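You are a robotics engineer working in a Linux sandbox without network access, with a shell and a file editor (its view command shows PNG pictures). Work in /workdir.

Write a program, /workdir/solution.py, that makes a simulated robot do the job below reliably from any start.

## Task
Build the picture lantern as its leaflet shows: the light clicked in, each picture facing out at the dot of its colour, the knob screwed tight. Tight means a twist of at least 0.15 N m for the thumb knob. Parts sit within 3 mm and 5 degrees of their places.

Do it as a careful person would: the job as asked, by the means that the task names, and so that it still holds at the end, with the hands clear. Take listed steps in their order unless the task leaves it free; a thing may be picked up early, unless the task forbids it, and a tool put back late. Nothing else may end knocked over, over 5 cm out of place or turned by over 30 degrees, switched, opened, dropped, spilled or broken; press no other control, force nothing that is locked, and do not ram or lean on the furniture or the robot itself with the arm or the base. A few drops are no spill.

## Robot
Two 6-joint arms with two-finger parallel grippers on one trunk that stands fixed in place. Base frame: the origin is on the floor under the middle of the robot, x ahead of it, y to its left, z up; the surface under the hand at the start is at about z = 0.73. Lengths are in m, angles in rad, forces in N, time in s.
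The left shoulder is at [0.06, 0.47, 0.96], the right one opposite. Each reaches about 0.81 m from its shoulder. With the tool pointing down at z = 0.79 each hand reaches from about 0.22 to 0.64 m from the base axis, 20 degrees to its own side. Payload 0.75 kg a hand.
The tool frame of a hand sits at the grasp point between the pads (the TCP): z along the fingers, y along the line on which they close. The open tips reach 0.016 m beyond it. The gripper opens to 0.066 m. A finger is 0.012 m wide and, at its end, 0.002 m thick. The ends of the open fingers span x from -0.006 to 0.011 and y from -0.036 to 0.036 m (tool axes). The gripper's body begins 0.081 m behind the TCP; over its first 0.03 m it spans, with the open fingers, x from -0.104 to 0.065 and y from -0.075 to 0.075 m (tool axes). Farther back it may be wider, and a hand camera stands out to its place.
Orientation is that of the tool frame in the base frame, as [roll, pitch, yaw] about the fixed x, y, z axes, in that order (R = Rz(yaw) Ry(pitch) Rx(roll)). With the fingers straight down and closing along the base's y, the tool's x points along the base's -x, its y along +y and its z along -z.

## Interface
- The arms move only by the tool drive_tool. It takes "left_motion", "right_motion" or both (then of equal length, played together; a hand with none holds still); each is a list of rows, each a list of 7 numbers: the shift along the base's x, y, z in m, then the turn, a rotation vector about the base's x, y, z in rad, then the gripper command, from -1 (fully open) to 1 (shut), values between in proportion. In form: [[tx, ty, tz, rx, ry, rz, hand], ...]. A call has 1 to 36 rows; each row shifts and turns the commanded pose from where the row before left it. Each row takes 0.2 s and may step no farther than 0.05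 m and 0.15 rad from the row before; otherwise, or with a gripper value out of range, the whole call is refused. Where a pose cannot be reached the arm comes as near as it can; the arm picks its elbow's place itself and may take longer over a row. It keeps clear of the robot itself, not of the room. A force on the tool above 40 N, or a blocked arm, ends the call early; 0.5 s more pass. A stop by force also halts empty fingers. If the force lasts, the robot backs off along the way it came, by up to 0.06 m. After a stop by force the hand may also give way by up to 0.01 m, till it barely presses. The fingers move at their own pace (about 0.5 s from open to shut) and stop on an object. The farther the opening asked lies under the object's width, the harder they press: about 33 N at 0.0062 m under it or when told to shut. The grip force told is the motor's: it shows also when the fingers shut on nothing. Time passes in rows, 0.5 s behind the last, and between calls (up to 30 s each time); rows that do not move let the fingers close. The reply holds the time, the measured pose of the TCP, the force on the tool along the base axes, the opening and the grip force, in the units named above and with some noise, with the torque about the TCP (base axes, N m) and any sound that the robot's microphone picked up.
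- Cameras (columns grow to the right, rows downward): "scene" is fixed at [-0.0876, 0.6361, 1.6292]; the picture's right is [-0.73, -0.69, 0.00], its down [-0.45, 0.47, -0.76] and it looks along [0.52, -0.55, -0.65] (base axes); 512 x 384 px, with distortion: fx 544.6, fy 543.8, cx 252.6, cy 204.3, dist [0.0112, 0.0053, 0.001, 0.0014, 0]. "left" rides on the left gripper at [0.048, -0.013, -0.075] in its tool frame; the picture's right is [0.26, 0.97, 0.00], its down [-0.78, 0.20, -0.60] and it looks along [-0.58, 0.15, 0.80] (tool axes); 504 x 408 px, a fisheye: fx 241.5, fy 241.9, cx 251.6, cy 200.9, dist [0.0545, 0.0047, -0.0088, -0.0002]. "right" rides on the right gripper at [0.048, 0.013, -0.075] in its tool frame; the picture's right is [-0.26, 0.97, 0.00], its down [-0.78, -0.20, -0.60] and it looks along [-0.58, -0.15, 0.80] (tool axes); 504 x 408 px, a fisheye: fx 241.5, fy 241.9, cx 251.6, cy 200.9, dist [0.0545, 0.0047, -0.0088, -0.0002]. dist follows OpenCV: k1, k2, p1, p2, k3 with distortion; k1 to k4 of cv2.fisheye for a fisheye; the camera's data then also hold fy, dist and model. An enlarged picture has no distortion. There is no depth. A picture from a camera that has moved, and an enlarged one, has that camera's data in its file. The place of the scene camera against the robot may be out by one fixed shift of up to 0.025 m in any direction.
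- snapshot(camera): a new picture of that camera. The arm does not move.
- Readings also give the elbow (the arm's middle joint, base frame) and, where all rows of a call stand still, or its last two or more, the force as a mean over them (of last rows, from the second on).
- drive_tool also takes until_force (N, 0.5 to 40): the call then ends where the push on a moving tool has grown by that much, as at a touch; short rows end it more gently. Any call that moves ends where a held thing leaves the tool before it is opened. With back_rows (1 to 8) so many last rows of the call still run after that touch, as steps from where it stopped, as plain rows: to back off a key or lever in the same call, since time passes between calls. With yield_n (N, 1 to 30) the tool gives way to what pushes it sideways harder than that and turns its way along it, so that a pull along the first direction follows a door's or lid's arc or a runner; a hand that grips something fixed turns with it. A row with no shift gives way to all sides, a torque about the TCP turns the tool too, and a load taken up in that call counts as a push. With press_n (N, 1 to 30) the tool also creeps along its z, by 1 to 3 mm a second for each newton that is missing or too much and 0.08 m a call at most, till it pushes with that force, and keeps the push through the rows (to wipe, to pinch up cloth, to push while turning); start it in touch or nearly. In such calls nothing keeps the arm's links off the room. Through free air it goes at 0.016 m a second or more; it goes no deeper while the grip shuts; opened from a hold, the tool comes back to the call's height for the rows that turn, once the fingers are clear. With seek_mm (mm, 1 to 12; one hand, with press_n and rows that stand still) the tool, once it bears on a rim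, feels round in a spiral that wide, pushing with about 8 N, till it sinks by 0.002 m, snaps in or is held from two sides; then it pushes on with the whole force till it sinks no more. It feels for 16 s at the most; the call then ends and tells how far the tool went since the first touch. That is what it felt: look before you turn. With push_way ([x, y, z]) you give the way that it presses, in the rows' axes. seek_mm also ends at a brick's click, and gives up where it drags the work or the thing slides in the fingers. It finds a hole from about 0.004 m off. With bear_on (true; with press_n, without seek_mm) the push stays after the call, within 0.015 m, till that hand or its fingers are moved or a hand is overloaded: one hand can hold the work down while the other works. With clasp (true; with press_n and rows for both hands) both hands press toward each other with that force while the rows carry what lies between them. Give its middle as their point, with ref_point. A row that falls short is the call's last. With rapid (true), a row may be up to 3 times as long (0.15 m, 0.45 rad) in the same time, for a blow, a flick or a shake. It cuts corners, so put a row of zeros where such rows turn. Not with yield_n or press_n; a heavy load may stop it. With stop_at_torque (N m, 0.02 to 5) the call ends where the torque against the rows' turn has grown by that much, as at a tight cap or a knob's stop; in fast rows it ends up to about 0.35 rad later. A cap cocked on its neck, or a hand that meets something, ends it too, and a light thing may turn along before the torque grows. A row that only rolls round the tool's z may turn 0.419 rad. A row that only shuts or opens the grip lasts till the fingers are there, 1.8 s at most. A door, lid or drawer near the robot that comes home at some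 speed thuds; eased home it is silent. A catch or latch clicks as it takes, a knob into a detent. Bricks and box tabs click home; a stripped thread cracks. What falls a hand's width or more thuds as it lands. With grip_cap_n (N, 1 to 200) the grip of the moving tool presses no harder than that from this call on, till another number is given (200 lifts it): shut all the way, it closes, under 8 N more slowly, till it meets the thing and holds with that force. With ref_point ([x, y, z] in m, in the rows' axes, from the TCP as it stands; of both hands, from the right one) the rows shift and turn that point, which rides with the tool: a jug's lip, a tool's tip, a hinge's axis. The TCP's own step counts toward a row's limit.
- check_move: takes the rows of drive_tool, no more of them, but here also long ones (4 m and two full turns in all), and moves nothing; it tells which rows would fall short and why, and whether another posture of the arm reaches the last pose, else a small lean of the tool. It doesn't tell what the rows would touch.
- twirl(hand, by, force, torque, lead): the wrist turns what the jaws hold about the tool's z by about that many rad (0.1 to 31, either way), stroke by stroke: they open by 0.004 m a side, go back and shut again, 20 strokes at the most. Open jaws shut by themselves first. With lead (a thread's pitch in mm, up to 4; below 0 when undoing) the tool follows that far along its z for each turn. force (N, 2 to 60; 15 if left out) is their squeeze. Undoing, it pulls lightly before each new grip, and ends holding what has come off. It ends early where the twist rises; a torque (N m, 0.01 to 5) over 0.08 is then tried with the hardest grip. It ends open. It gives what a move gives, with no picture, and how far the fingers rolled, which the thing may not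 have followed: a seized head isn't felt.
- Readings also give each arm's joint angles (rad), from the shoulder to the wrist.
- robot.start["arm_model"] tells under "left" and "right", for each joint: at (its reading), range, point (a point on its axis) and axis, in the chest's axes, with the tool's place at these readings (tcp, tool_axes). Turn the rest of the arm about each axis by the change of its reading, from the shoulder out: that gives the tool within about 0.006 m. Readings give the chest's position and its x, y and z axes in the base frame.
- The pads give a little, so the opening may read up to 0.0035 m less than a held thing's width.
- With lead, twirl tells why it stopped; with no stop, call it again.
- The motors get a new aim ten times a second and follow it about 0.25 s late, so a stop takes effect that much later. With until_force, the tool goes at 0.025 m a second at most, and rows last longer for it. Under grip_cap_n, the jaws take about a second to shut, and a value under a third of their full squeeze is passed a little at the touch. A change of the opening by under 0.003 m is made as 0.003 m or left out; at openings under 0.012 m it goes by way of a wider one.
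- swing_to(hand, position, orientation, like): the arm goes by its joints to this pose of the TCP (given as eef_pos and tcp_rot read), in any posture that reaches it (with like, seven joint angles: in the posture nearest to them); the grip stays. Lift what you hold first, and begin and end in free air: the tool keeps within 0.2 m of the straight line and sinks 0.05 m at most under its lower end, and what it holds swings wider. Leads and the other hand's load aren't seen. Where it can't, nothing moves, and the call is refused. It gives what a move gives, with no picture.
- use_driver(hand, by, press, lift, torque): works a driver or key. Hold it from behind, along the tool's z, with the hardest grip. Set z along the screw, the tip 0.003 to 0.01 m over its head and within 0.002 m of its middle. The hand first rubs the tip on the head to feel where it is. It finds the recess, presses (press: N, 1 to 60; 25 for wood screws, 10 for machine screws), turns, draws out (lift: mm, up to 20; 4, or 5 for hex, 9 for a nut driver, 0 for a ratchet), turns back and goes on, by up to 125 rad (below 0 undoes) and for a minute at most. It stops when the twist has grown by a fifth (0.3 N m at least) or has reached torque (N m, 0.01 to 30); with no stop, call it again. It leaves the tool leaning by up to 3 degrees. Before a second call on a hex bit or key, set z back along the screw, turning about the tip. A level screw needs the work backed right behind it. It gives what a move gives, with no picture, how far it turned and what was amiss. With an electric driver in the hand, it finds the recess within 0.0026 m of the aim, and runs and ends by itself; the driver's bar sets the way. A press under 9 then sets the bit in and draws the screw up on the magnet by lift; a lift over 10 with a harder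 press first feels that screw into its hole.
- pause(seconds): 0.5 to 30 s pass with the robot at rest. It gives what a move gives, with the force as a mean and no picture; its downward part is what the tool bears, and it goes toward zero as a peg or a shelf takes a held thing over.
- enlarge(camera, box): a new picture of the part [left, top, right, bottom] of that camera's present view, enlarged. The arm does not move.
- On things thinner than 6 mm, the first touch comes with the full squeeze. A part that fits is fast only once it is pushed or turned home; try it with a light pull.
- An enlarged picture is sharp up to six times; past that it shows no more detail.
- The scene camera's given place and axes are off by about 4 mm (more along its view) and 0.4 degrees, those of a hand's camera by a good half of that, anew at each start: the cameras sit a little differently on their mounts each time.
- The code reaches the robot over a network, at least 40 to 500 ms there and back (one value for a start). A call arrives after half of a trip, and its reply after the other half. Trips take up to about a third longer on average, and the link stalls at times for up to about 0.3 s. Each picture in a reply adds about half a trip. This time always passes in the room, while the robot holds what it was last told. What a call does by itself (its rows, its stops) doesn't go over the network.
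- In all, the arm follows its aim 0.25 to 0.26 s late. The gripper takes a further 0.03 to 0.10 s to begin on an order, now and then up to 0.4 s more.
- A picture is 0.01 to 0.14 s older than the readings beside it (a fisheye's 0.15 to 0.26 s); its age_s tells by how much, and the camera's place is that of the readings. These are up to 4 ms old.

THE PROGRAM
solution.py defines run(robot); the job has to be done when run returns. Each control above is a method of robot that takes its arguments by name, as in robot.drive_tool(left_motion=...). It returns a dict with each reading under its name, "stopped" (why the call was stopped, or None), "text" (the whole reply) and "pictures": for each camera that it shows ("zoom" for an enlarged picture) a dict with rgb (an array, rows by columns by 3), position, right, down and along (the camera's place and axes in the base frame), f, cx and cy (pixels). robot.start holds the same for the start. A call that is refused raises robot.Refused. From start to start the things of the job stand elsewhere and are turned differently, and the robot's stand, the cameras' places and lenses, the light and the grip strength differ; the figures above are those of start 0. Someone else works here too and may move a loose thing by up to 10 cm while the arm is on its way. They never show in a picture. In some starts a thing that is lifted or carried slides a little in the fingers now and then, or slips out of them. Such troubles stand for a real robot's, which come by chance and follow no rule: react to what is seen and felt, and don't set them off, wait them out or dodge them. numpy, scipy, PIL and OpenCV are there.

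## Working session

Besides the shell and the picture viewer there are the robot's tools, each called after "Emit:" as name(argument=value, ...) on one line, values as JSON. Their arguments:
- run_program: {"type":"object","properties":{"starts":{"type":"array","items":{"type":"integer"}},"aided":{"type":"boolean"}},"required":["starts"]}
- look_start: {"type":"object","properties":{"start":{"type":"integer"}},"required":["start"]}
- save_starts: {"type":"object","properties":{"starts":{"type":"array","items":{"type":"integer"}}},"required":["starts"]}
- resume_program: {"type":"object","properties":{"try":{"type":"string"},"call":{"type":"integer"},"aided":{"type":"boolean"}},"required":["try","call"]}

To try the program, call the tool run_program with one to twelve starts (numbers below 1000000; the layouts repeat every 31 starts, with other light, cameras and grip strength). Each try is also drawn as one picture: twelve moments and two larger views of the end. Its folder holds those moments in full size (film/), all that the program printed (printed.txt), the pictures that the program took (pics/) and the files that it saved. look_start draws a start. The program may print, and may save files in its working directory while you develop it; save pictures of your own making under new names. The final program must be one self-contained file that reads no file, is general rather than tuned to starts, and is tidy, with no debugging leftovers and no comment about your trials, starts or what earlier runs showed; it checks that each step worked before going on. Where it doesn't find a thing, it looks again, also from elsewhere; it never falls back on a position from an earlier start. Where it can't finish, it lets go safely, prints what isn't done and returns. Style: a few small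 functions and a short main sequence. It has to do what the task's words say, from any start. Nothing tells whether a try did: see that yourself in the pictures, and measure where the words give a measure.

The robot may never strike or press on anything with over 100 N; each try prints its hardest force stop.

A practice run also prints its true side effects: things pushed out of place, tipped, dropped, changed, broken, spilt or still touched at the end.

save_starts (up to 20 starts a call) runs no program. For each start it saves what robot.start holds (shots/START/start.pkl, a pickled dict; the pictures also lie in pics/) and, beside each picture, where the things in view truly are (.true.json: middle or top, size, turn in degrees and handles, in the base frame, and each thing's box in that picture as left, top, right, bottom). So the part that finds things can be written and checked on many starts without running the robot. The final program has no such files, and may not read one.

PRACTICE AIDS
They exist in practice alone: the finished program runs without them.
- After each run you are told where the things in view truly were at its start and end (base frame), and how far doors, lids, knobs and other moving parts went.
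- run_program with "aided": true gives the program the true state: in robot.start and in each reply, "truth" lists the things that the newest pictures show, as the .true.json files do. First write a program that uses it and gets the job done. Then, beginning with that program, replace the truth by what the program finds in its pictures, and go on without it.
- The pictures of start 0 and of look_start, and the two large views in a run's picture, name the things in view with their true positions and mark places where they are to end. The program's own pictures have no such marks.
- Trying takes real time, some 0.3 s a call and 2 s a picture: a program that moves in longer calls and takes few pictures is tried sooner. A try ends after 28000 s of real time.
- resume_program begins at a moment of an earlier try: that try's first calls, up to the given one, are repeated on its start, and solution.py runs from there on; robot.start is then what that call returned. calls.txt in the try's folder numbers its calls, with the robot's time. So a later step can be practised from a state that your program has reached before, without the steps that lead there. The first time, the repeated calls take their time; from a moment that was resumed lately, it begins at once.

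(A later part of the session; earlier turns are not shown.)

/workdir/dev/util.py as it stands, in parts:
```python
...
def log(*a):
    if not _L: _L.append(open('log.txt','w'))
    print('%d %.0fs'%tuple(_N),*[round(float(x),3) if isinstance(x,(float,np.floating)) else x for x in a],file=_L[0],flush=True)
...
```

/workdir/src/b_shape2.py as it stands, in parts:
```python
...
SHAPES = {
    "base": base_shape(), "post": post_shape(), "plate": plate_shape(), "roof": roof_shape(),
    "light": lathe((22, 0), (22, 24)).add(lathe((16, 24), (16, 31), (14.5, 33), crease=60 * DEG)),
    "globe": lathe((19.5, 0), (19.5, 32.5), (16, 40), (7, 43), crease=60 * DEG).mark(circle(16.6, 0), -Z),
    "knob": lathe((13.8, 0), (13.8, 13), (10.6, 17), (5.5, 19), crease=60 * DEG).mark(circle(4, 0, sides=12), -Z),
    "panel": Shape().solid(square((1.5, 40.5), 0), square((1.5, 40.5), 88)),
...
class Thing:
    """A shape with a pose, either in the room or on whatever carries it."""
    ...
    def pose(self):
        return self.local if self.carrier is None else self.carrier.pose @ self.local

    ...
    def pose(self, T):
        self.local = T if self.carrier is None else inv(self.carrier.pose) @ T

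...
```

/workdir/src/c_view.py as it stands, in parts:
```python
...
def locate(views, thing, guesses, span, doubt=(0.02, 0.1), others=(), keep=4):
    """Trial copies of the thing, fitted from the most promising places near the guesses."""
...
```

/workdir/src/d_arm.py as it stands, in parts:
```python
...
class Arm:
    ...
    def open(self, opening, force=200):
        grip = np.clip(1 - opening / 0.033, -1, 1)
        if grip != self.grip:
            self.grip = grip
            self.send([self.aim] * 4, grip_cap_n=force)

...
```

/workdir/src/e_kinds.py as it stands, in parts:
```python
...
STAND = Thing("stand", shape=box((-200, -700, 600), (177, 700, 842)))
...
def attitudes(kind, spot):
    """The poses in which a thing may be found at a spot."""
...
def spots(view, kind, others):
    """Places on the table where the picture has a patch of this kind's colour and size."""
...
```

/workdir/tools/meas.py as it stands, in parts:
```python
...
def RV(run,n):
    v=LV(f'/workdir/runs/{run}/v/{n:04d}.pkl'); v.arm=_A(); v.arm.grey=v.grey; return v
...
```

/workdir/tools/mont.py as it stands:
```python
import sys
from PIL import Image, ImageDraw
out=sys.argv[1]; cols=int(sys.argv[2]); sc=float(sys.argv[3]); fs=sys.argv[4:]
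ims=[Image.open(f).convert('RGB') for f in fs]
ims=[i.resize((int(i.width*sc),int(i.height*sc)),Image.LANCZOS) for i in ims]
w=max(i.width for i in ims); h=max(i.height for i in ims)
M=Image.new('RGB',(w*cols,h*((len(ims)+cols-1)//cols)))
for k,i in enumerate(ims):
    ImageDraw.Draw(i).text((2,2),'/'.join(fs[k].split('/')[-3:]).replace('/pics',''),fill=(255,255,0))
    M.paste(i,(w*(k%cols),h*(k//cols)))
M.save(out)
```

```bash
cd /workdir; cat tools/lg.sh; cat dev/t3.py; grep -n "spot" runs/039_start11/log.txt | head -30 | cut -c1-220
```

```text
#!/bin/bash
# lg.sh run_dir [skip regex] [first call] [lines]: compact log
awk -v c=${3:-0} '$1+0>=c' /workdir/runs/$1/log.txt | grep -v "^ \|^$\|spot.* q0.[0-6]\|dots\|${2:-at grip}" | sed -E 's/ +/ /g; s/\[ /\[/g; s/ \]/\]/g; s/ at \[[^;]*;//2g; s/ [0-9]+s / /; s/([0-9]\.[0-9])[0-9]([] ])/\1\2/g; s/ (light|globe) q0?\.[0-9][0-9]?//g; s/observe \[[0-9, ]*\]/obs/; s/np.float64//g' | cut -c1-170 | head -${4:-70}
NAMES_="cal find base click globe drag post0 post1 post2 post3 panel0 panel1 panel2 back panel3 plate roof knob".split()
def need(f):
    def g(bench):
        if not insist(bench,f) and f is not return_rack: withdraw(bench); raise Failure('gave up')
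    return g
TODO=[(n,need(f)) for n,(_,f) in zip(NAMES_,STEPS)]+[('away',withdraw)]
def run(robot): steps(robot,TODO)
def told(arm):
    t=arm.robot.truth; t=t.get('things',t) if isinstance(t,dict) else t
    try: return ' '.join('%s %.1f/%.1f'%(x['name'].split()[-1],x['centre'][2]*1e3,x['yaw']) for x in t if x['name'].split()[-1] in('knob','roof','plate','base'))
    except Exception as e: return repr(e)+str(t)[:200]
5:14 16s spot [14] kit q0.50 at [455.6 395.3 676.6] tilt 6.8 yaw 179.5; 0.846 0.365 True
6:15 16s spot [15] base q0.98 at [602.1 129.3 719.3] tilt 1.5 yaw 76.1; 0.752 0.741 True
7:19 24s spot [19] kit q0.52 at [ 755.7 -142.3  810.3] tilt 5.1 yaw 75.9; 0.266 0.048 True
8:20 24s spot [20] kit q0.50 at [522.8 346.2 772.4] tilt 4.6 yaw -9.2; 0.593 0.037 True
9:29 41s spot [29] kit q0.29 at [480.5 373.2 698.8] tilt 3.8 yaw -178.4; 0.569 0.059 True
10:33 48s spot [33] kit q0.35 at [ 504.5 -427.9  678.5] tilt 6.3 yaw 87.6; 0.999 0.0 True
11:37 55s spot [37] kit q0.45 at [552.3 387.4 747.4] tilt 4.9 yaw -7.1; 0.768 0.282 True
12:38 55s spot [38] kit q0.09 at [746.   30.6 748.4] tilt 3.4 yaw -135.8; 0.462 0.065 True
13:41 64s spot [41] kit q0.45 at [436.5 391.3 725.4] tilt 5.4 yaw 178.2; 0.826 0.6 True
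14:42 64s spot [42] kit q0.35 at [753.  -73.1 792.1] tilt 2.6 yaw 87.7; 0.287 0.127 True
15:43 64s spot [43] kit q0.23 at [805.2 248.2 727.4] tilt 7.1 yaw -157.8; 0.69 0.003 True
16:47 76s spot [47] kit q0.06 at [ 640.4 -202.1  812.9] tilt 3.2 yaw -72.5; 0.634 0.057 True
17:54 88s spot [54] kit q0.50 at [547.  390.3 757.6] tilt 2.0 yaw 1.1; 0.979 0.402 True
18:64 106s spot [64] kit q0.22 at [732.9  13.3 803.5] tilt 14.8 yaw 61.4; 0.791 0.076 True
19:68 114s spot [68] kit q0.11 at [ 690.8 -230.7  765.9] tilt 4.4 yaw 83.0; 0.397 0.217 True
20:69 114s spot [69] kit q0.21 at [748.1 -30.9 776.6] tilt 2.0 yaw -52.9; 0.291 0.091 True
21:76 128s spot [76] kit q0.55 at [420.3 393.9 725.2] tilt 1.6 yaw 180.0; 0.84 0.288 True
22:77 128s spot [77] kit q0.69 at [560.8 512.3 728.4] tilt 1.7 yaw -0.7; 0.66 0.341 True
28:97 158s spot [97] kit q0.52 at [442.6 413.7 686.5] tilt 0.6 yaw 176.3; 0.839 0.329 True
29:98 158s spot [98] base q0.98 at [602.9 130.2 719.3] tilt 1.6 yaw 76.3; 0.799 0.736 True
30:102 165s spot [102] kit q0.49 at [ 740.9 -140.5  793.4] tilt 4.9 yaw 76.1; 0.265 0.047 True
31:103 165s spot [103] kit q0.50 at [522.4 344.2 772.4] tilt 5.4 yaw -9.2; 0.573 0.035 True
32:112 182s spot [112] kit q0.38 at [544.  371.3 773.9] tilt 3.1 yaw 3.5; 0.439 0.121 True
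33:119 194s spot [119] kit q0.48 at [559.2 401.1 737. ] tilt 3.4 yaw -3.7; 0.79 0.387 True
34:120 194s spot [120] kit q0.10 at [746.4  30.5 748.6] tilt 3.4 yaw -136.0; 0.464 0.063 True
35:123 201s spot [123] kit q0.65 at [423.5 389.  739.6] tilt 2.7 yaw 179.3; 0.799 0.566 True
36:124 201s spot [124] kit q0.27 at [694.2 -69.6 697.6] tilt 2.1 yaw -169.4; 0.582 0.122 True
37:125 201s spot [125] kit q0.10 at [817.6 226.9 759.2] tilt 5.5 yaw -99.6; 0.614 0.009 True
38:135 221s spot [135] kit q0.57 at [552.1 393.3 753.2] tilt 1.9 yaw 0.6; 0.98 0.366 True
39:145 239s spot [145] kit q0.21 at [736.1 -10.2 814.2] tilt 8.1 yaw -115.4; 0.648 0.16 True
```

```bash
cd /workdir; cat src/c_view.py; cat dev/util.py
```

```text
# ---------------------------------------------------------------- pictures and shape fitting

class View:
    """A picture with its camera's pose and lens."""

    def __init__(self, picture):
        self.rgb = np.asarray(picture["rgb"], np.float32)
        axes = np.c_[picture["right"], picture["down"], picture["along"]]
        self.pose = pose(picture["position"], Rotation.from_matrix(axes).as_matrix())
        self.focal = np.array([picture["f"], picture.get("fy", picture["f"])])
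        self.centre = np.array([picture["cx"], picture["cy"]])
        self.dist = np.array(picture.get("dist", np.zeros(4)))
        self.fisheye = picture.get("model") == "fisheye"
        self.size = np.array(self.rgb.shape[1::-1])
        self.smooth, self.blockers, self.fields = cv2.GaussianBlur(self.rgb, (0, 0), 0.7), [], {}

    def project(self, points):
        local = (points - self.pose[:3, 3]) @ self.pose[:3, :3]
        flat, k = local[..., :2], self.dist
        if self.fisheye:
            radius = norm(flat, axis=-1, keepdims=True) + 1e-12
            angle = np.arctan2(radius, local[..., 2:]).clip(0, 1.5)
            flat = flat / radius * angle * np.polyval([*k[::-1], 1], angle ** 2)
        else:
            flat = flat / np.maximum(local[..., 2:], 1e-3)
            flat = flat * np.polyval([k[1], k[0], 1], (flat ** 2).sum(-1, keepdims=True).clip(0, 2))
        return flat * self.focal + self.centre

    def scale(self, point):
        """Pixels per metre at this point."""
        return norm(self.project(point + 1e-4 * np.eye(3)) - self.project(point)) / 1e-4 / np.sqrt(2)

    def shows(self, points, others=()):
        """Which points are in the picture and not hidden by the fingers or other things."""
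        eye, shown = self.pose[:3, 3], self.inside(self.project(points))
        sight = unit(points - eye)
        for other in (*self.blockers, *others):
            near = shown & (norm(np.cross(sight, other.middle - eye), axis=1) < other.shape.radius)
            if near.any():
                shown[near] = ~other.hides(eye, points[near])
        return shown

    def inside(self, pixels, border=3):
        return ((pixels > border) & (pixels < self.size - 1 - border)).all(-1)

    def sample(self, pixels, image=None):
        image = self.smooth if image is None else image
        return cv2.remap(image, pixels.astype(np.float32), None, cv2.INTER_LINEAR, borderMode=cv2.BORDER_REPLICATE)

    def agreement(self, points, directions, shrink, shifts=0):
        """How clearly the shrunk picture has edges of these directions at these points."""
        if shrink not in self.fields:
            image = np.sqrt(cv2.GaussianBlur(self.rgb, (0, 0), 0.5 / shrink) + 8)
            image = cv2.warpAffine(image, np.eye(2, 3) * shrink, tuple((self.size * shrink).astype(int).tolist()))
            gx, gy = cv2.Sobel(image, -1, 1, 0) / 8, cv2.Sobel(image, -1, 0, 1) / 8
            xx, yy, xy = (gx * gx).sum(2), (gy * gy).sum(2), (gx * gy).sum(2)
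            self.fields[shrink] = cv2.GaussianBlur(np.dstack([xx - yy, 2 * xy]) / (xx + yy + 0.06)[..., None], (0, 0), 0.8)
        pixels = self.project(points)
        a, b = unit(self.project(points + 1e-4 * directions) - pixels).T
        field = cv2.remap(self.fields[shrink], ((pixels[None] + shifts) * shrink).astype(np.float32), None, cv2.INTER_LINEAR)
        return (field * np.c_[b * b - a * a, -2 * a * b]).sum(2)


def find_edges(view, points, directions, reach):
    """Across each model edge: its normal and the places and strengths of the three clearest steps."""
    pixels = view.project(points)
    along = unit(view.project(points + 0.2 * MM * directions) - pixels)
    across = along[:, ::-1] * [1, -1]
    steps = np.arange(-reach - 1.5, reach + 2, 0.5)
    line = pixels[:, None] + steps[None, :, None] * across[:, None]
    profile = np.sqrt(sum(view.sample(line + k * along[:, None]) for k in (-2, -1, 0, 1, 2)) / 5 + 8)
    slope = norm(profile[:, 2:] - profile[:, :-2], axis=2)
    left, middle, right = slope[:, :-2], slope[:, 1:-1], slope[:, 2:]
    peaks = np.where((middle > left) & (middle >= right), middle, 0)
    places = steps[2:-2] + 0.25 * (right - left) / np.maximum(2 * middle - left - right, 1e-6)
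    best = np.argsort(-peaks, axis=1)[:, :3]
    places = np.take_along_axis(places, best, 1) + (pixels * across).sum(1, keepdims=True)
    return across, places, np.take_along_axis(peaks, best, 1)


def outline(view, thing, others):
    """The thing's edge points that show in the view, with their directions, in its own frame."""
    points, directions = thing.shape.seen(carry(inv(thing.pose), view.pose[:3, 3]))
    shown = view.shows(carry(thing.pose, points), [other for other in others if other is not thing])
    return points[shown], directions[shown]


def edge_terms(view, world, edges, scale):
    """Per model point: the pixels to its edge, their change per metre and a weight."""
    across, places, strengths = edges
    pixels = view.project(world)
    gaps = places - (pixels * across).sum(1, keepdims=True)
    weights = strengths / (strengths + 0.3) / (1 + (gaps / scale) ** 2)
    pick = np.arange(len(gaps)), weights.argmax(1)
    slopes = ((view.project(world + 1e-5 * np.eye(3)[:, None]) - pixels) * across).sum(2).T / 1e-5
    return gaps[pick], slopes, weights[pick] / max(scale, 1.0) / 2


def quality(views, thing, others=(), fineness=1800, enough=0.3):
    """The share of the thing's edges that the pictures bear out."""
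    hits = [0.0] * 5
    for view in views:
        points, directions = outline(view, thing, others)
        if len(points):
            shrink = round(np.clip(fineness / view.scale(thing.middle), 0.2, 1), 1)
            hits += view.agreement(carry(thing.pose, points), directions @ thing.pose[:3, :3].T, shrink)[0].tolist()
    return np.clip(np.array(hits) / enough, -1, 1).mean()


def exposure(view, thing, others=()):
    """The share of the thing's outline that isn't hidden or out of the picture."""
    return len(outline(view, thing, others)[0]) / (1 + len(thing.shape.seen(carry(inv(thing.pose), view.pose[:3, 3]))[0]))


def fit(views, things, doubts, reaches=(12, 6, 3, 2), others=()):
    """Move the bodies named in doubts (things or cameras) till the things' edges lie on those in the pictures."""
    bodies, spreads = list(doubts), np.concatenate([np.repeat(d, 6 // len(d)) for d in doubts.values()])
    moved = np.zeros((len(bodies), 6))
    for reach in reaches:
        found = []
        for view, thing in itertools.product(views, things):
            points, directions = outline(view, thing, others)
            if len(points) > 5:
                edges = find_edges(view, carry(thing.pose, points), directions @ thing.pose[:3, :3].T, reach)
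                found.append((view, thing, points, edges))
        for scale in reach * np.array([1, 0.7, 0.5, 0.4]):
            A, b = [np.diag(1 / spreads)], [-moved.ravel() / spreads]
            for view, thing, points, edges in found:
                world = carry(thing.pose, points)
                gaps, slopes, weights = edge_terms(view, world, edges, scale)
                signs = [(body is thing or body is thing.carrier) - (body is view) for body in bodies]
                rows = [sign * np.c_[slopes, np.cross(world - body.pose[:3, 3], slopes)] for sign, body in zip(signs, bodies)]
                A.append(np.hstack(rows) * weights[:, None])
                b.append(gaps * weights)
            A, b = np.concatenate(A), np.concatenate(b)
            steps = np.linalg.solve(A.T @ A, A.T @ b).reshape(-1, 6)
            moved += steps
            for body, step in zip(bodies, steps):
                body.pose = nudged(body.pose, step)
    for thing in things:
        thing.quality = quality(views, thing, others)


def search(view, shape, guesses, span, keep, others=()):
    """The best places for the shape, shifting each guess across the line of sight."""
    eye, middle, found = view.pose[:3, 3], carry(guesses[0], shape.middle), []
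    axes = np.linalg.svd([middle - eye])[2][1:]
    step = max(min(span / 12, shape.radius / 12), 1.5 / view.scale(middle))
    shrink = 1.5 / (step * view.scale(middle))
    grid = np.array(list(itertools.product(np.arange(-span, span + step / 2, step), repeat=2)))
    for T in guesses:
        points, directions = outline(view, Thing("guess", T, shape=shape), others)
        if len(points) < 10:
            continue
        stride = len(points) // 200 + 1
        points, directions = carry(T, points[::stride]), directions[::stride] @ T[:3, :3].T
        slopes = (view.project(points + 1e-4 * axes[:, None]) - view.project(points)) / 1e-4
        scores = view.agreement(points, directions, shrink, np.tensordot(grid, slopes, 1)).mean(1)
        for _ in range(2):
            best = scores.argmax()
            found.append((scores[best], pose(grid[best] @ axes) @ T))
            scores[norm(grid - grid[best], axis=1) < 3 * step] = -1
    return [T for _, T in sorted(found, key=lambda f: -f[0])[:keep]], 1 / shrink


def locate(views, thing, guesses, span, doubt=(0.02, 0.1), others=(), keep=4):
    """Trial copies of the thing, fitted from the most promising places near the guesses."""
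    others = [other for other in others if other is not thing]
    places, coarse = search(views[0], thing.shape, guesses, span, keep, others)
    trials = [Thing(thing.kind, T, shape=thing.shape) for T in places]
    for trial in trials:
        fit(views, [trial], {trial: doubt}, (int(2 * coarse) + 5, 6, 3, 2), others)

    def merit(trial):
        evidence = sum(len(outline(view, trial, others)[0]) for view in views)
        return (trial.quality + quality(views, trial, others, 4000, 0.7)) * evidence ** 0.25

    return sorted(trials, key=merit, reverse=True)
import pickle,time,os
np.set_printoptions(precision=2,suppress=True,linewidth=200)
_L=[]; _N=[0,0.0]
def log(*a):
    if not _L: _L.append(open('log.txt','w'))
    print('%d %.0fs'%tuple(_N),*[round(float(x),3) if isinstance(x,(float,np.floating)) else x for x in a],file=_L[0],flush=True)
class Spy:
    def __init__(s,r): s.r=r; s.start=r.start; s.truth={}
    def __getattr__(s,n):
        if n.startswith('__') or n=='r': raise AttributeError(n)
        f=getattr(s.r,n)
        if n=='Refused': return f
        def g(**k):
            _N[0]+=1; out=f(**k); _N[1]=out.get('t',_N[1])
            if 'truth' in out and 'pictures' in out and out['pictures']: s.truth=out['truth']
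            if out.get('stopped'): log('STOPPED',out['stopped'])
            return out
        return g
    def __getstate__(s): return {'start':None,'truth':{}}
    def __setstate__(s,d): s.__dict__.update(d)
def note_picture(arm,v):
    v.n=_N[0]; os.makedirs('v',exist_ok=True)
    d={k:x for k,x in v.__dict__.items() if k not in('smooth','blockers','rgb','arm','fields')}
    d.update(png=cv2.imencode('.png',v.rgb[...,::-1].astype(np.uint8))[1],tool=v.blockers[0].pose,armname=arm.name,grey=arm.grey)
    pickle.dump(d,open('v/%04d.pkl'%v.n,'wb'))
_F=[0]
def note_fit(tag,views,things,others,*more):
    if more and more[-1] is False: return
    os.makedirs('o',exist_ok=True); ims=[]; _F[0]+=1
    for v in views:
        im=np.zeros((504,504,3),np.uint8); im[:v.rgb.shape[0]]=v.rgb[...,::-1]
        for t in things:
            for u in v.project(carry(t.pose,outline(v,t,others)[0])): cv2.circle(im,tuple(np.round(u).astype(int).tolist()),0,(0,0,255),-1)
        ims.append(im)
    name='o/%04d_%s_%s_%d'%(views[-1].n,tag,things[0].kind,_F[0])
    cv2.imwrite(name+'.png',np.hstack(ims))
    pickle.dump(dict(views=[(v.n,v.pose) for v in views],things=[(t.kind,t.pose) for t in things],others=[(t.kind,t.pose) for t in others if t not in things]),open(name+'.pkl','wb'))
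    log(tag,[v.n for v in views],*['%s q%.2f at %s tilt %.1f yaw %.1f;'%(t.kind,getattr(t,'quality',0),(t.pose[:3,3]*1e3).round(1),tilt(t.pose)/DEG,bearing(t.pose[:3,0])/DEG) for t in things],*more)
def note_travel(arm,goal):
    with open('droop.txt','a') as f: print(arm.name,_N[0],*arm.q.round(4),*arm.droop.round(4),*(between(goal,arm.pose)*1e3).round(1),file=f)
def note_move(arm):
    r=arm.reply; n=arm.name
    with open('moves.txt','a') as f: print(n,_N[0],*arm.inverse(arm.aim).round(5),*arm.inverse(arm.read).round(5),*r[n+'_ft_force'],*r[n+'_moment'],arm.width,r[n+'_finger_force'],file=f)
    for k in r:
        if 'sound' in k or 'hear' in k: log('SOUND',r[k])
class _P(pickle.Pickler):
    def persistent_id(s,o):
        if isinstance(o,type) and o.__name__ in('Arm','Thing','Shape','View','Bench','Lantern') : return 'c'+o.__name__
        if isinstance(o,Spy): return 'r'
        if isinstance(o,Shape):
            for k,v in SHAPES.items():
                if v is o: return 's'+k
class _U(pickle.Unpickler):
    def persistent_load(s,k): return s.robot if k=='r' else globals()[k[1:]] if k[0]=='c' else SHAPES[k[1:]]
def save(name,bench):
    for t in bench.things: t.__dict__.pop('views',None)
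    for a in bench.arms: a.reply={k:v for k,v in a.reply.items() if k!='pictures'}; a.lens.fields={}
    _P(open('ck_%s.pkl'%name,'wb')).dump((_N[0],bench)); log('CHECKPOINT',name,_N[0])
    with open('ck.txt','a') as f: print(name,_N[0],_N[1],file=f)
def restore(robot,f):
    u=_U(open(f,'rb')); u.robot=robot; _N[0],bench=u.load(); return bench
def steps(robot,todo):
    """todo: list of (name, function(bench)); resume: (run dir, name of the last step done)"""
    import traceback
    robot=Spy(robot); resume=None
    if robot.start['t']>1:
        import glob
        L=[(abs(float(l.split()[2])-robot.start['t']),-int(f.split('/')[3][:3]),f.split('/')[3],l.split()[0]) for f in glob.glob('/workdir/runs/*/ck.txt') for l in open(f)]
        resume=min(L)[2:]; print('resume',min(L))
    if resume:
        bench=restore(robot,'/workdir/runs/%s/ck_%s.pkl'%resume); todo=todo[[n for n,_ in todo].index(resume[1])+1:]
    else: bench=Bench(robot)
    for name,f in todo:
        try: f(bench)
        except Exception as e:
            log(traceback.format_exc()); print('FAILED in',name,repr(e)); return
        save(name,bench)
    print('done')
def named(bench,kind): return [t for t in bench.things if t.kind==kind]
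```

```bash
cd /workdir; ls runs/039_start11/o | head -14; python3 tools/mont.py tmp/m.png 3 0.9 runs/039_start11/o/0014* runs/039_start11/o/0037* runs/039_start11/o/0054* runs/039_start11/o/0077* runs/039_start11/o/0135* runs/039_start11/pics/013*left.png; ls runs/039_start11/pics | head -20
```

```text
0003_pads_pads_1.pkl
0003_pads_pads_1.png
0005_pads_pads_2.pkl
0005_pads_pads_2.png
0009_pads_pads_3.pkl
0009_pads_pads_3.png
0011_pads_pads_4.pkl
0011_pads_pads_4.png
0014_spot_kit_5.pkl
0014_spot_kit_5.png
0015_spot_base_6.pkl
0015_spot_base_6.png
0019_spot_kit_7.pkl
0019_spot_kit_7.png
000_left.json
000_left.png
000_right.json
000_right.png
000_scene.json
000_scene.png
003_zoom.json
003_zoom.png
006_zoom.json
006_zoom.png
011_zoom.json
011_zoom.png
013_zoom.json
013_zoom.png
015_left.json
015_left.png
016_left.json
016_left.png
017_zoom.json
017_zoom.pngTraceback (most recent call last):
  File "/workdir/tools/mont.py", line 4, in <module>
    ims=[Image.open(f).convert('RGB') for f in fs]
         ~~~~~~~~~~^^^
    raise UnidentifiedImageError(msg)
PIL.UnidentifiedImageError: cannot identify image file 'runs/039_start11/o/0014_spot_kit_5.pkl'
```

```bash
cd /workdir; R=runs/039_start11; python3 tools/mont.py tmp/m.png 3 0.9 $R/o/0014*png $R/o/0037*png $R/o/0054*png $R/o/0077*png $R/o/0135*png $R/pics/015_left.png
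```

```text
(no output)
```

View /workdir/tmp/m.png

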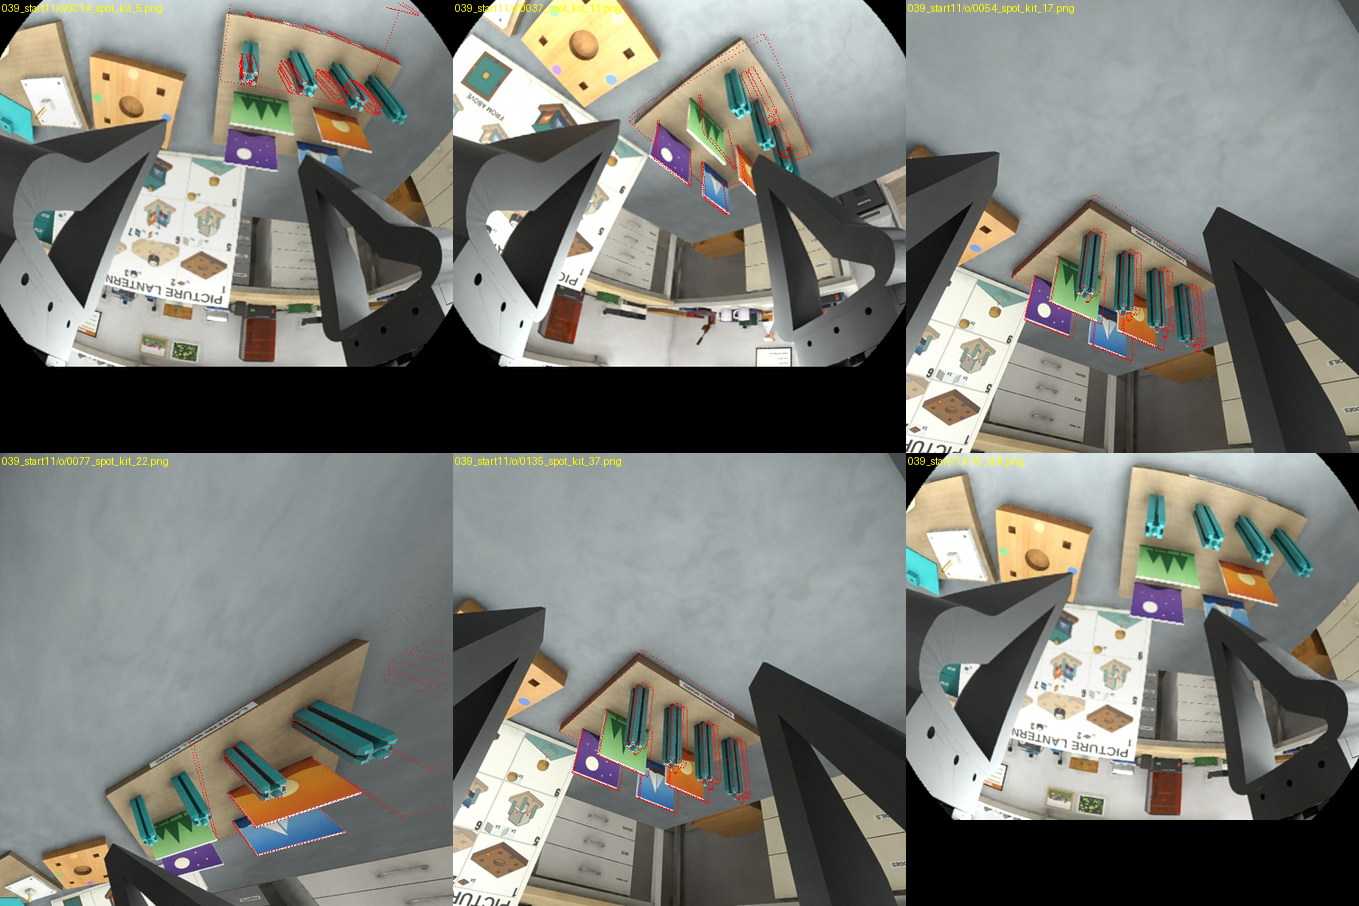

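```bash
cd /workdir; cat tools/ck.py; sed -n 1,30p tools/obs.py; cat src/b_shape.py | sed -n 1,83p; nproc
```

```text
import sys,os,types
os.makedirs('/workdir/tmp/w',exist_ok=True); os.chdir('/workdir/tmp/w')
__name__='sol'; sys.modules['sol']=m=types.ModuleType('sol')
exec(open('/workdir/solution.py').read())
m.__dict__.update(globals())
def ck(run,name): return restore(None,'/workdir/runs/%s/ck_%s.pkl'%(run,name))
exec(open('/workdir/tools/meas.py').read())
def rec(f):
    run=f.split('/')[-3]; d=load(f); near,far=[RV(run,n) for n,_ in d['views']]
    near.pose,far.pose=[p for _,p in d['views']]
    near.blockers.append(STAND); far.blockers+=[STAND,Thing('hand',near.tool,shape=hand_shape(round(near.width*1e3)))]
    thing=Thing(*d['things'][0]); base=Thing(*d['things'][1]); parts=[Thing(k,inv(base.pose)@T,base) for k,T in d['things'][2:]]
    return near,far,thing,base,parts

# ---------------------------------------------------------------- shapes (given in mm)

def square(half, z, at=(0, 0)):
    a, b = np.broadcast_to(half, 2)
    return np.array([[at[0] + i * a, at[1] + j * b, z] for i, j in ((1, 1), (-1, 1), (-1, -1), (1, -1))])


def circle(radius, z, at=(0, 0), sides=24):
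    a = np.arange(sides) * 2 * np.pi / sides
    return np.c_[at[0] + radius * np.cos(a), at[1] + radius * np.sin(a), np.full(sides, z)]


class Shape:
    """Convex solids that hide things, and points along edges with the two faces that meet there."""

    def __init__(self, spacing=3.0, margin=-0.15):
        self.spacing, self.margin = spacing * MM, margin * MM
        self.solids, self.corners, self.edges = [], np.zeros((0, 3)), np.zeros((0, 13))

    def line(self, a, b, face1, face2, sharp=True):
        count = max(1, round(norm(b - a) / self.spacing))
        points = a + np.outer((np.arange(count) + 0.5) / count, b - a)
        rest = np.tile(np.r_[unit(b - a), face1, face2, sharp], (count, 1))
        self.edges = np.r_[self.edges, np.c_[points, rest]]

    def mark(self, ring, face=Z):
        """An outline drawn on a face, or the rim of a hole."""
        for a, b in zip(ring * MM, np.roll(ring, -1, 0) * MM):
            self.line(a, b, face, face)
        return self

    def solid(self, *rings, crease=25 * DEG):
        corners = np.concatenate(rings) * MM
        hull = ConvexHull(corners)
        self.solids.append(np.unique(hull.equations.round(6), axis=0))
        self.corners = np.r_[self.corners, corners]
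        for i, j in zip(*np.nonzero(hull.neighbors > np.arange(len(hull.neighbors))[:, None])):
            face1, face2 = hull.equations[[i, hull.neighbors[i, j]], :3]
            if face1 @ face2 < 0.99999:
                self.line(*corners[np.delete(hull.simplices[i], j)], face1, face2, face1 @ face2 < np.cos(crease))
        return self

    def add(self, other, T=np.eye(4)):
        directions = (other.edges[:, 3:12].reshape(-1, 3) @ T[:3, :3].T).reshape(-1, 9)
        self.edges = np.r_[self.edges, np.c_[carry(T, other.edges[:, :3]), directions, other.edges[:, 12]]]
        self.solids += [planes @ inv(T) for planes in other.solids]
        self.corners = np.r_[self.corners, carry(T, other.corners)]
        return self

    def points(self):
        return np.r_[self.corners, self.edges[::len(self.edges) // 250 + 1, :3]]

    def middle(self):
        return (self.corners.min(0) + self.corners.max(0)) / 2

    def radius(self):
        return norm(self.corners - self.middle, axis=1).max()

    def distance(self, points):
        return min((points @ planes[:, :3].T + planes[:, 3]).max(1).min() for planes in self.solids)

    def hides(self, eye, points):
        """Which points lie behind or inside a solid, seen from the eye."""
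        hidden = np.zeros(len(points), bool)
        for planes in self.solids:
            start = points @ planes[:, :3].T + planes[:, 3] - self.margin
            slope = (eye - points) @ planes[:, :3].T + 1e-12
            cut = -start / slope
            hidden |= np.where(slope < 0, cut, 0).max(1).clip(0) < np.where(slope > 0, cut, 1).min(1).clip(None, 1)
        return hidden

    def seen(self, eye):
        """Points and directions of the edges that show from the eye."""
        sight = unit(eye - self.edges[:, :3])
        a, b = (sight * self.edges[:, 6:9]).sum(1), (sight * self.edges[:, 9:12]).sum(1)
        edges = self.edges[np.where(self.edges[:, 12] > 0, np.maximum(a, b) > 0.03, a * b < 0)]
        edges = edges[~self.hides(eye, edges[:, :3])]
        return edges[:, :3], edges[:, 3:6]

2
```

```bash
cd /workdir; cat src/b_shape2.py src/a_geom.py | grep -v '^$'
```

```text
def lathe(*profile, crease=25 * DEG, spacing=1.5):
    """A convex turned solid from (radius, height) pairs."""
    return Shape(spacing).solid(*(circle(*ring) for ring in profile), crease=crease)
def base_shape():
    shape = Shape().solid(square(75, 0), square(75, 26)).mark(circle(22.4, 26))
    for socket, dot in zip(square(46, 0), circle(63, 0, sides=4)):
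        shape.mark(square(6.3, 26, socket)).mark(circle(8.5, 26, dot, 12))
    return shape
def post_shape():
    shape = Shape().solid(square(6, 0), square(6, 12)).solid(square(5, 12), square(5, 101))
    for corner in square(5.45, 0):
        shape.solid(square(3.55, 12, corner), square(3.55, 96, corner), square(2.05, 101, corner), crease=8 * DEG)
    return shape.solid(*(circle(r, z, sides=12) for r, z in ((3, 101), (3, 105), (1.6, 108.7))), crease=35 * DEG)
def plate_shape():
    shape = Shape().solid(square(57, 0), square(57, 7)).solid(square(12, 7), square(12, 19), square(10, 22))
    for hole in square(46, 0):
        shape.mark(circle(3.7, 7, hole, 12))
    return shape.add(lathe((3.9, 22), (3.9, 48.8), (3, 50)))
def roof_shape():
    shape = Shape().solid(square(60, 0), square(60, 3), square(16, 22), crease=8 * DEG)
    return shape.solid(square(16, 22), square(16, 34)).mark(circle(4.7, 34, sides=12))
def pad_shape(opening):
    """The outlines of the two finger pads, in the tool frame."""
    shape = Shape(1.0)
    corners = np.array([(9.85, -0.1, 16), (-0.3, -0.1, 15.1), (18.7, 2.9, -12.3), (-11, 2.9, -14.9),
                        (3.5, 1.7, -2.2), (6.6, 3.4, -18.2), (-2.5, 3.4, -18.9)]) * MM + opening / 2 * Y
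    shape.corners = np.r_[corners, corners * [1, -1, 1]]
    for side, (a, b) in itertools.product((1, -1), ((0, 1), (0, 2), (1, 3), (4, 5), (4, 6))):
        shape.line(corners[a] * [1, side, 1], corners[b] * [1, side, 1], -side * Y, -side * Y)
    return shape
def add_body(shape):
    """The hand's rail, wrist and cameras, in the tool frame."""
    shape.solid(square((25, 75), -81), square((25, 75), -115)).solid(square((32, 36), -115), square((32, 36), -230))
    shape.solid(square((17, 24), -68, (48, 0)), square((17, 24), -108, (48, 0)))
    return shape.solid(square((15, 30), -108, (-92, 0)), square((45, 30), -162, (-75, 0)))
@functools.cache
def hand_shape(opening_mm, fingers_only=False):
    """The fingers and the body of a hand, in the tool frame."""
    shape = Shape(7, margin=1.0)
    for side in (1, -1):
        shape.solid(*(square((wide, thick / 2), z, (at, side * (opening_mm + thick) / 2))
                      for z, at, wide, thick in ((16, 3.5, 6.5, 2.5), (-42, 6, 22, 21), (-81, 6, 22, 21))))
    return shape if fingers_only else add_body(shape)
def box(low, high):
    low, high = np.array(low), np.array(high)
    return Shape(10).solid(*(square((high - low)[:2] / 2, z, (high + low)[:2] / 2) for z in (low[2], high[2])))
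SHAPES = {
    "base": base_shape(), "post": post_shape(), "plate": plate_shape(), "roof": roof_shape(),
    "light": lathe((22, 0), (22, 24)).add(lathe((16, 24), (16, 31), (14.5, 33), crease=60 * DEG)),
    "globe": lathe((19.5, 0), (19.5, 32.5), (16, 40), (7, 43), crease=60 * DEG).mark(circle(16.6, 0), -Z),
    "knob": lathe((13.8, 0), (13.8, 13), (10.6, 17), (5.5, 19), crease=60 * DEG).mark(circle(4, 0, sides=12), -Z),
    "panel": Shape().solid(square((1.5, 40.5), 0), square((1.5, 40.5), 88)),
    "rack": Shape(5).solid(square((110, 125), 0), square((110, 125), 17)),
    "tray": Shape(5).solid(square((110, 145), 0), square((110, 145), 17)),
    "body": add_body(Shape(7, margin=1.0)),
}
class Thing:
    """A shape with a pose, either in the room or on whatever carries it."""
    def __init__(self, kind, T=np.eye(4), carrier=None, shape=None):
        self.kind, self.shape, self.local, self.carrier = kind, shape or SHAPES[kind], T, carrier
    @property
    def pose(self):
        return self.local if self.carrier is None else self.carrier.pose @ self.local
    @pose.setter
    def pose(self, T):
        self.local = T if self.carrier is None else inv(self.carrier.pose) @ T
    @property
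    def middle(self):
        return carry(self.pose, self.shape.middle)
    @property
    def corners(self):
        return carry(self.pose, self.shape.corners)
    def attach(self, carrier):
        T, self.carrier = self.pose, carrier
        self.pose = T
    def hides(self, eye, points):
        back = inv(self.pose)
        return self.shape.hides(carry(back, eye), carry(back, points))
    def gap(self, shape, T):
        """About how far another shape at pose T stays from this thing."""
        M = inv(self.pose) @ T
        rough = self.shape.distance(carry(M, [shape.middle])) - shape.radius
        if rough > 0.045:
            return rough
        return min(self.shape.distance(carry(M, shape.points)), shape.distance(carry(inv(M), self.shape.points)))
"""Builds the picture lantern with two arms, guided by shape fits in the hand cameras."""
import collections
import contextlib
import functools
import itertools
import cv2
import numpy as np
from scipy.optimize import least_squares
from scipy.spatial import ConvexHull
from scipy.spatial.transform import Rotation
# ---------------------------------------------------------------- geometry
MM, DEG = 0.001, np.pi / 180
X, Y, Z = np.eye(3)
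inv, norm = np.linalg.inv, np.linalg.norm
def rot(vector):
    return Rotation.from_rotvec(np.array(vector, float)).as_matrix()
def rotvec(R):
    return Rotation.from_matrix(R).as_rotvec()
def pose(position=(0, 0, 0), R=np.eye(3)):
    T = np.eye(4)
    T[:3, :3], T[:3, 3] = R, position
    return T
def turned(vector):
    return pose(R=rot(vector))
def carry(T, points):
    return np.asarray(points, float) @ T[:3, :3].T + T[:3, 3]
def between(A, B):
    """Shift and turn, in base axes, that lead from pose A to pose B."""
    return np.r_[B[:3, 3] - A[:3, 3], rotvec(B[:3, :3] @ A[:3, :3].T)]
def nudged(T, step):
    return pose(T[:3, 3] + step[:3], rot(step[3:]) @ T[:3, :3])
def raised(T, height):
    return pose(height * Z) @ T
def backed(T, length):
    return T @ pose(-length * Z)
def unit(v):
    return v / np.maximum(norm(v, axis=-1, keepdims=True), 1e-12)
def bearing(v):
    return np.arctan2(v[1], v[0])
def wrapped(angle):
    return (angle + np.pi) % (2 * np.pi) - np.pi
def tilt(T):
    return np.arccos(np.clip(T[..., 2, 2], -1, 1))
```

```bash
cd /workdir; sed -n 1,25p tools/meas.py; for r in runs/03[789]_*; do echo -n "$r: "; grep "spot.* kit" $r/log.txt | head -4 | awk '{printf "%s %s | ", $1,$6}'; echo; done
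```

```text
import sys; sys.path.insert(0,'/workdir/src')
import glob
for _f in sorted(glob.glob('/workdir/src/*.py')): exec(compile(open(_f).read(),_f,'exec'))
import pickle
def load(f):
    d=pickle.load(open(f,'rb')); return d
def K(p): return np.array([[p['f'],0,p['cx']],[0,p.get('fy',p['f']),p['cy']],[0,0,1]])
def camT(p): return pose(p['position'],Rotation.from_matrix(np.c_[p['right'],p['down'],p['along']]).as_matrix())
def draw(view,items,sc=2):
    im=cv2.resize(view.rgb[...,::-1].astype(np.uint8),None,fx=sc,fy=sc,interpolation=cv2.INTER_CUBIC)
    for sh,T,col in items:
        p,_=sh.seen(carry(inv(T),view.pose[:3,3]))
        for u in view.project(carry(T,p)):
            if np.all(np.abs(u)<5000): cv2.circle(im,tuple(np.round((u+.5)*sc-.5).astype(int)),1,col,-1)
    return im
def rectify(view,T,z,half,res):
    g=np.arange(-half,half+1e-9,res)
    P=np.stack([*np.meshgrid(g,-g),np.full((len(g),len(g)),z)],-1)*MM
    return view.sample(view.project(carry(T,P)),view.rgb)[...,::-1].astype(np.uint8)
def mont(ims,cols,f):
    h=max(i.shape[0] for i in ims); w=max(i.shape[1] for i in ims)
    M=np.zeros((h*((len(ims)+cols-1)//cols),w*cols,3),np.uint8)
    for k,i in enumerate(ims): M[h*(k//cols):h*(k//cols)+i.shape[0],w*(k%cols):w*(k%cols)+i.shape[1]]=i
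    cv2.imwrite(f,M)
def pnp(v,P,U):
runs/037_start15: 14 q0.41 | 19 q0.30 | 20 q0.28 | 29 q0.84 | 
runs/037_start17: 13 q0.48 | 14 q0.84 | 
runs/037_start4: 15 q0.76 | 
runs/037_start8: 14 q0.84 | 
runs/038_start1: 14 q0.45 | 19 q0.42 | 20 q0.49 | 23 q0.20 | 
runs/038_start13: 13 q0.83 | 
runs/038_start14: 14 q0.62 | 19 q0.33 | 20 q0.50 | 21 q0.26 | 
runs/038_start15: 14 q0.70 | 19 q0.31 | 20 q0.39 | 21 q0.21 | 
runs/038_start19: 13 q0.77 | 
runs/038_start2: 13 q0.83 | 
runs/038_start4: 15 q0.75 | 70 q0.45 | 71 q0.83 | 
runs/038_start5: 14 q0.85 | 276 q0.38 | 279 q0.86 | 289 q0.38 | 
runs/039_start1: 14 q0.45 | 19 q0.41 | 20 q0.28 | 29 q0.60 | 
runs/039_start10: 15 q0.43 | 16 q0.85 | 
runs/039_start11: 14 q0.50 | 19 q0.52 | 20 q0.50 | 29 q0.29 | 
runs/039_start13: 13 q0.83 | 
runs/039_start14: 14 q0.47 | 19 q0.34 | 20 q0.60 | 21 q0.52 | 
runs/039_start19: 13 q0.82 | 
runs/039_start2: 13 q0.83 | 
runs/039_start4: 15 q0.84 | 
runs/039_start5: 14 q0.85 | 
runs/039_start6: 14 q0.83 | 
runs/039_start7: 14 q0.48 | 19 q0.39 | 20 q0.05 | 21 q0.69 | 
runs/039_start9: 14 q0.45 | 19 q0.54 | 20 q0.24 | 21 q0.86 | 
```

```bash
cd /workdir; grep -n "def RV" -A12 tools/meas.py; cat > tools/kit.py <<'E'
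exec(open('/workdir/tools/meas.py').read())
import types,re,time
def views_of(run,most=3):
    last=[int(l.split()[0]) for l in open('/workdir/runs/%s/log.txt'%run) if 'spot' in l and ' kit ' in l]
    out=[]
    for f in sorted(glob.glob('/workdir/runs/%s/v/*.pkl'%run)):
        n=int(f[-8:-4])
        if n>last[0]: break
        v=RV(run,n)
        if v.fisheye and n>=last[0]-2: out.append(v); break
    return out
for d in sorted(glob.glob('/workdir/runs/03[789]_*')):
    run=d.split('/')[-1]
    for v in views_of(run):
        v.arm=types.SimpleNamespace(grey=v.grey); v.blockers.append(STAND)
        s=run+' '
        for place in spots(v,'kit',[])[:1]:
            reach=SHAPES['kit'].radius
            for name,G,span in (('old',attitudes('kit',place),0.02+0.45*reach),('anch',[T@pose(0.07*X) for T in attitudes('kit',place)],0.02+0.45*reach),('anch2',[T@pose(0.07*X) for T in attitudes('kit',place)],0.06)):
                t=locate([v],Thing('kit'),G,span,keep=6)[0]
                s+='| %s q%.2f %s '%(name,t.quality,(t.pose[:3,3]*1e3).round())
        print(s,place.round(3),flush=True)
E
timeout 560 python3 tools/kit.py
```

```text
66:def RV(run,n):
67-    v=LV(f'/workdir/runs/{run}/v/{n:04d}.pkl'); v.arm=_A(); v.arm.grey=v.grey; return v
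68-def scatter(series,xr,yr,size=220,step=10,title=''):
69-    im=np.full((size,size,3),255,np.uint8); P=lambda x,y:(int((x-xr[0])/(xr[1]-xr[0])*size),int(size-(y-yr[0])/(yr[1]-yr[0])*size))
70-    for g in range(-100,101,step):
71-        c=(120,)*3 if g==0 else (220,)*3; cv2.line(im,P(g,yr[0]),P(g,yr[1]),c); cv2.line(im,P(xr[0],g),P(xr[1],g),c)
72-    for (x,y),c in zip(series,[(255,0,0),(0,0,255),(0,160,0),(0,0,0)]):
73-        for a,b in zip(np.clip(x,*xr),np.clip(y,*yr)): cv2.circle(im,P(a,b),2,c,-1)
74-    cv2.putText(im,title,(3,12),0,0.4,(0,0,0)); cv2.rectangle(im,(0,0),(size-1,size-1),(0,0,0)); return im
037_start15 | old q0.41 [452. 295. 724.] | anch q0.85 [577. 274. 739.] | anch2 q0.85 [577. 274. 739.]  [0.48 0.32 0.8 ]
037_start17 | old q0.49 [487. 333. 720.] | anch q0.83 [618. 327. 735.] | anch2 q0.83 [618. 327. 735.]  [0.52 0.37 0.8 ]
037_start4 | old q0.74 [547. 284. 722.] | anch q0.81 [547. 283. 722.] | anch2 q0.54 [556. 285. 712.]  [0.54 0.25 0.8 ]
037_start8 | old q0.84 [554. 288. 726.] | anch q0.56 [563. 289. 715.] | anch2 q0.40 [577. 291. 703.]  [0.55 0.33 0.8 ]
038_start1 | old q0.47 [426. 314. 727.] | anch q0.84 [563. 317. 733.] | anch2 q0.84 [563. 317. 733.]  [0.44 0.36 0.8 ]
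038_start13 | old q0.83 [557. 277. 730.] | anch q0.76 [560. 278. 724.] | anch2 q0.48 [574. 276. 713.]  [0.55 0.32 0.8 ]
038_start14 | old q0.63 [563. 290. 739.] | anch q0.84 [568. 291. 734.] | anch2 q0.75 [567. 291. 737.]  [0.46 0.33 0.8 ]
038_start15 | old q0.40 [439. 293. 731.] | anch q0.85 [577. 275. 739.] | anch2 q0.85 [577. 275. 739.]  [0.48 0.32 0.8 ]
038_start19 | old q0.82 [549. 392. 726.] | anch q0.51 [432. 417. 682.] | anch2 q0.50 [437. 420. 674.]  [0.54 0.43 0.8 ]
038_start2 | old q0.83 [552. 278. 727.] | anch q0.68 [556. 277. 720.] | anch2 q0.69 [557. 278. 720.]  [0.54 0.31 0.8 ]
038_start4 | old q0.76 [406. 274. 731.] | anch q0.83 [546. 284. 724.] | anch2 q0.75 [547. 284. 723.]  [0.44 0.24 0.8 ]
038_start5 | old q0.85 [555. 278. 729.] | anch q0.53 [564. 279. 719.] | anch2 q0.53 [565. 279. 717.]  [0.54 0.32 0.8 ]
039_start1 | old q0.46 [423. 306. 723.] | anch q0.84 [563. 317. 733.] | anch2 q0.84 [563. 317. 733.]  [0.44 0.36 0.8 ]
039_start10 | old q0.43 [484. 351. 720.] | anch q0.85 [615. 345. 735.] | anch2 q0.85 [615. 345. 735.]  [0.51 0.38 0.8 ]
039_start11 | old q0.49 [455. 394. 675.] | anch q0.75 [560. 394. 727.] | anch2 q0.48 [420. 455. 732.]  [0.45 0.47 0.8 ]
039_start13 | old q0.83 [556. 277. 730.] | anch q0.71 [559. 276. 724.] | anch2 q0.47 [570. 274. 714.]  [0.54 0.31 0.8 ]
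039_start14 | old q0.44 [437. 305. 728.] | anch q0.63 [568. 289. 734.] | anch2 q0.84 [568. 291. 733.]  [0.46 0.33 0.8 ]
039_start19 | old q0.82 [549. 392. 726.] | anch q0.51 [442. 388. 673.] | anch2 q0.48 [576. 409. 698.]  [0.54 0.43 0.8 ]
039_start2 | old q0.84 [552. 278. 727.] | anch q0.67 [556. 278. 720.] | anch2 q0.66 [557. 278. 719.]  [0.54 0.31 0.8 ]
039_start4 | old q0.84 [546. 284. 724.] | anch q0.73 [550. 283. 718.] | anch2 q0.47 [559. 286. 708.]  [0.54 0.25 0.8 ]
039_start5 | old q0.85 [555. 279. 729.] | anch q0.56 [563. 279. 720.] | anch2 q0.59 [557. 281. 714.]  [0.54 0.32 0.8 ]
039_start6 | old q0.83 [551. 294. 724.] | anch q0.71 [554. 292. 718.] | anch2 q0.47 [566. 297. 707.]  [0.54 0.33 0.8 ]
039_start7 | old q0.48 [455. 431. 693.] | anch q0.67 [570. 386. 726.] | anch2 q0.39 [444. 466. 732.]  [0.48 0.47 0.8 ]
039_start9 | old q0.45 [559. 183. 736.] | anch q0.23 [409. 193. 700.] | anch2 q0.84 [563. 186. 730.]  [0.44 0.15 0.8 ]
```

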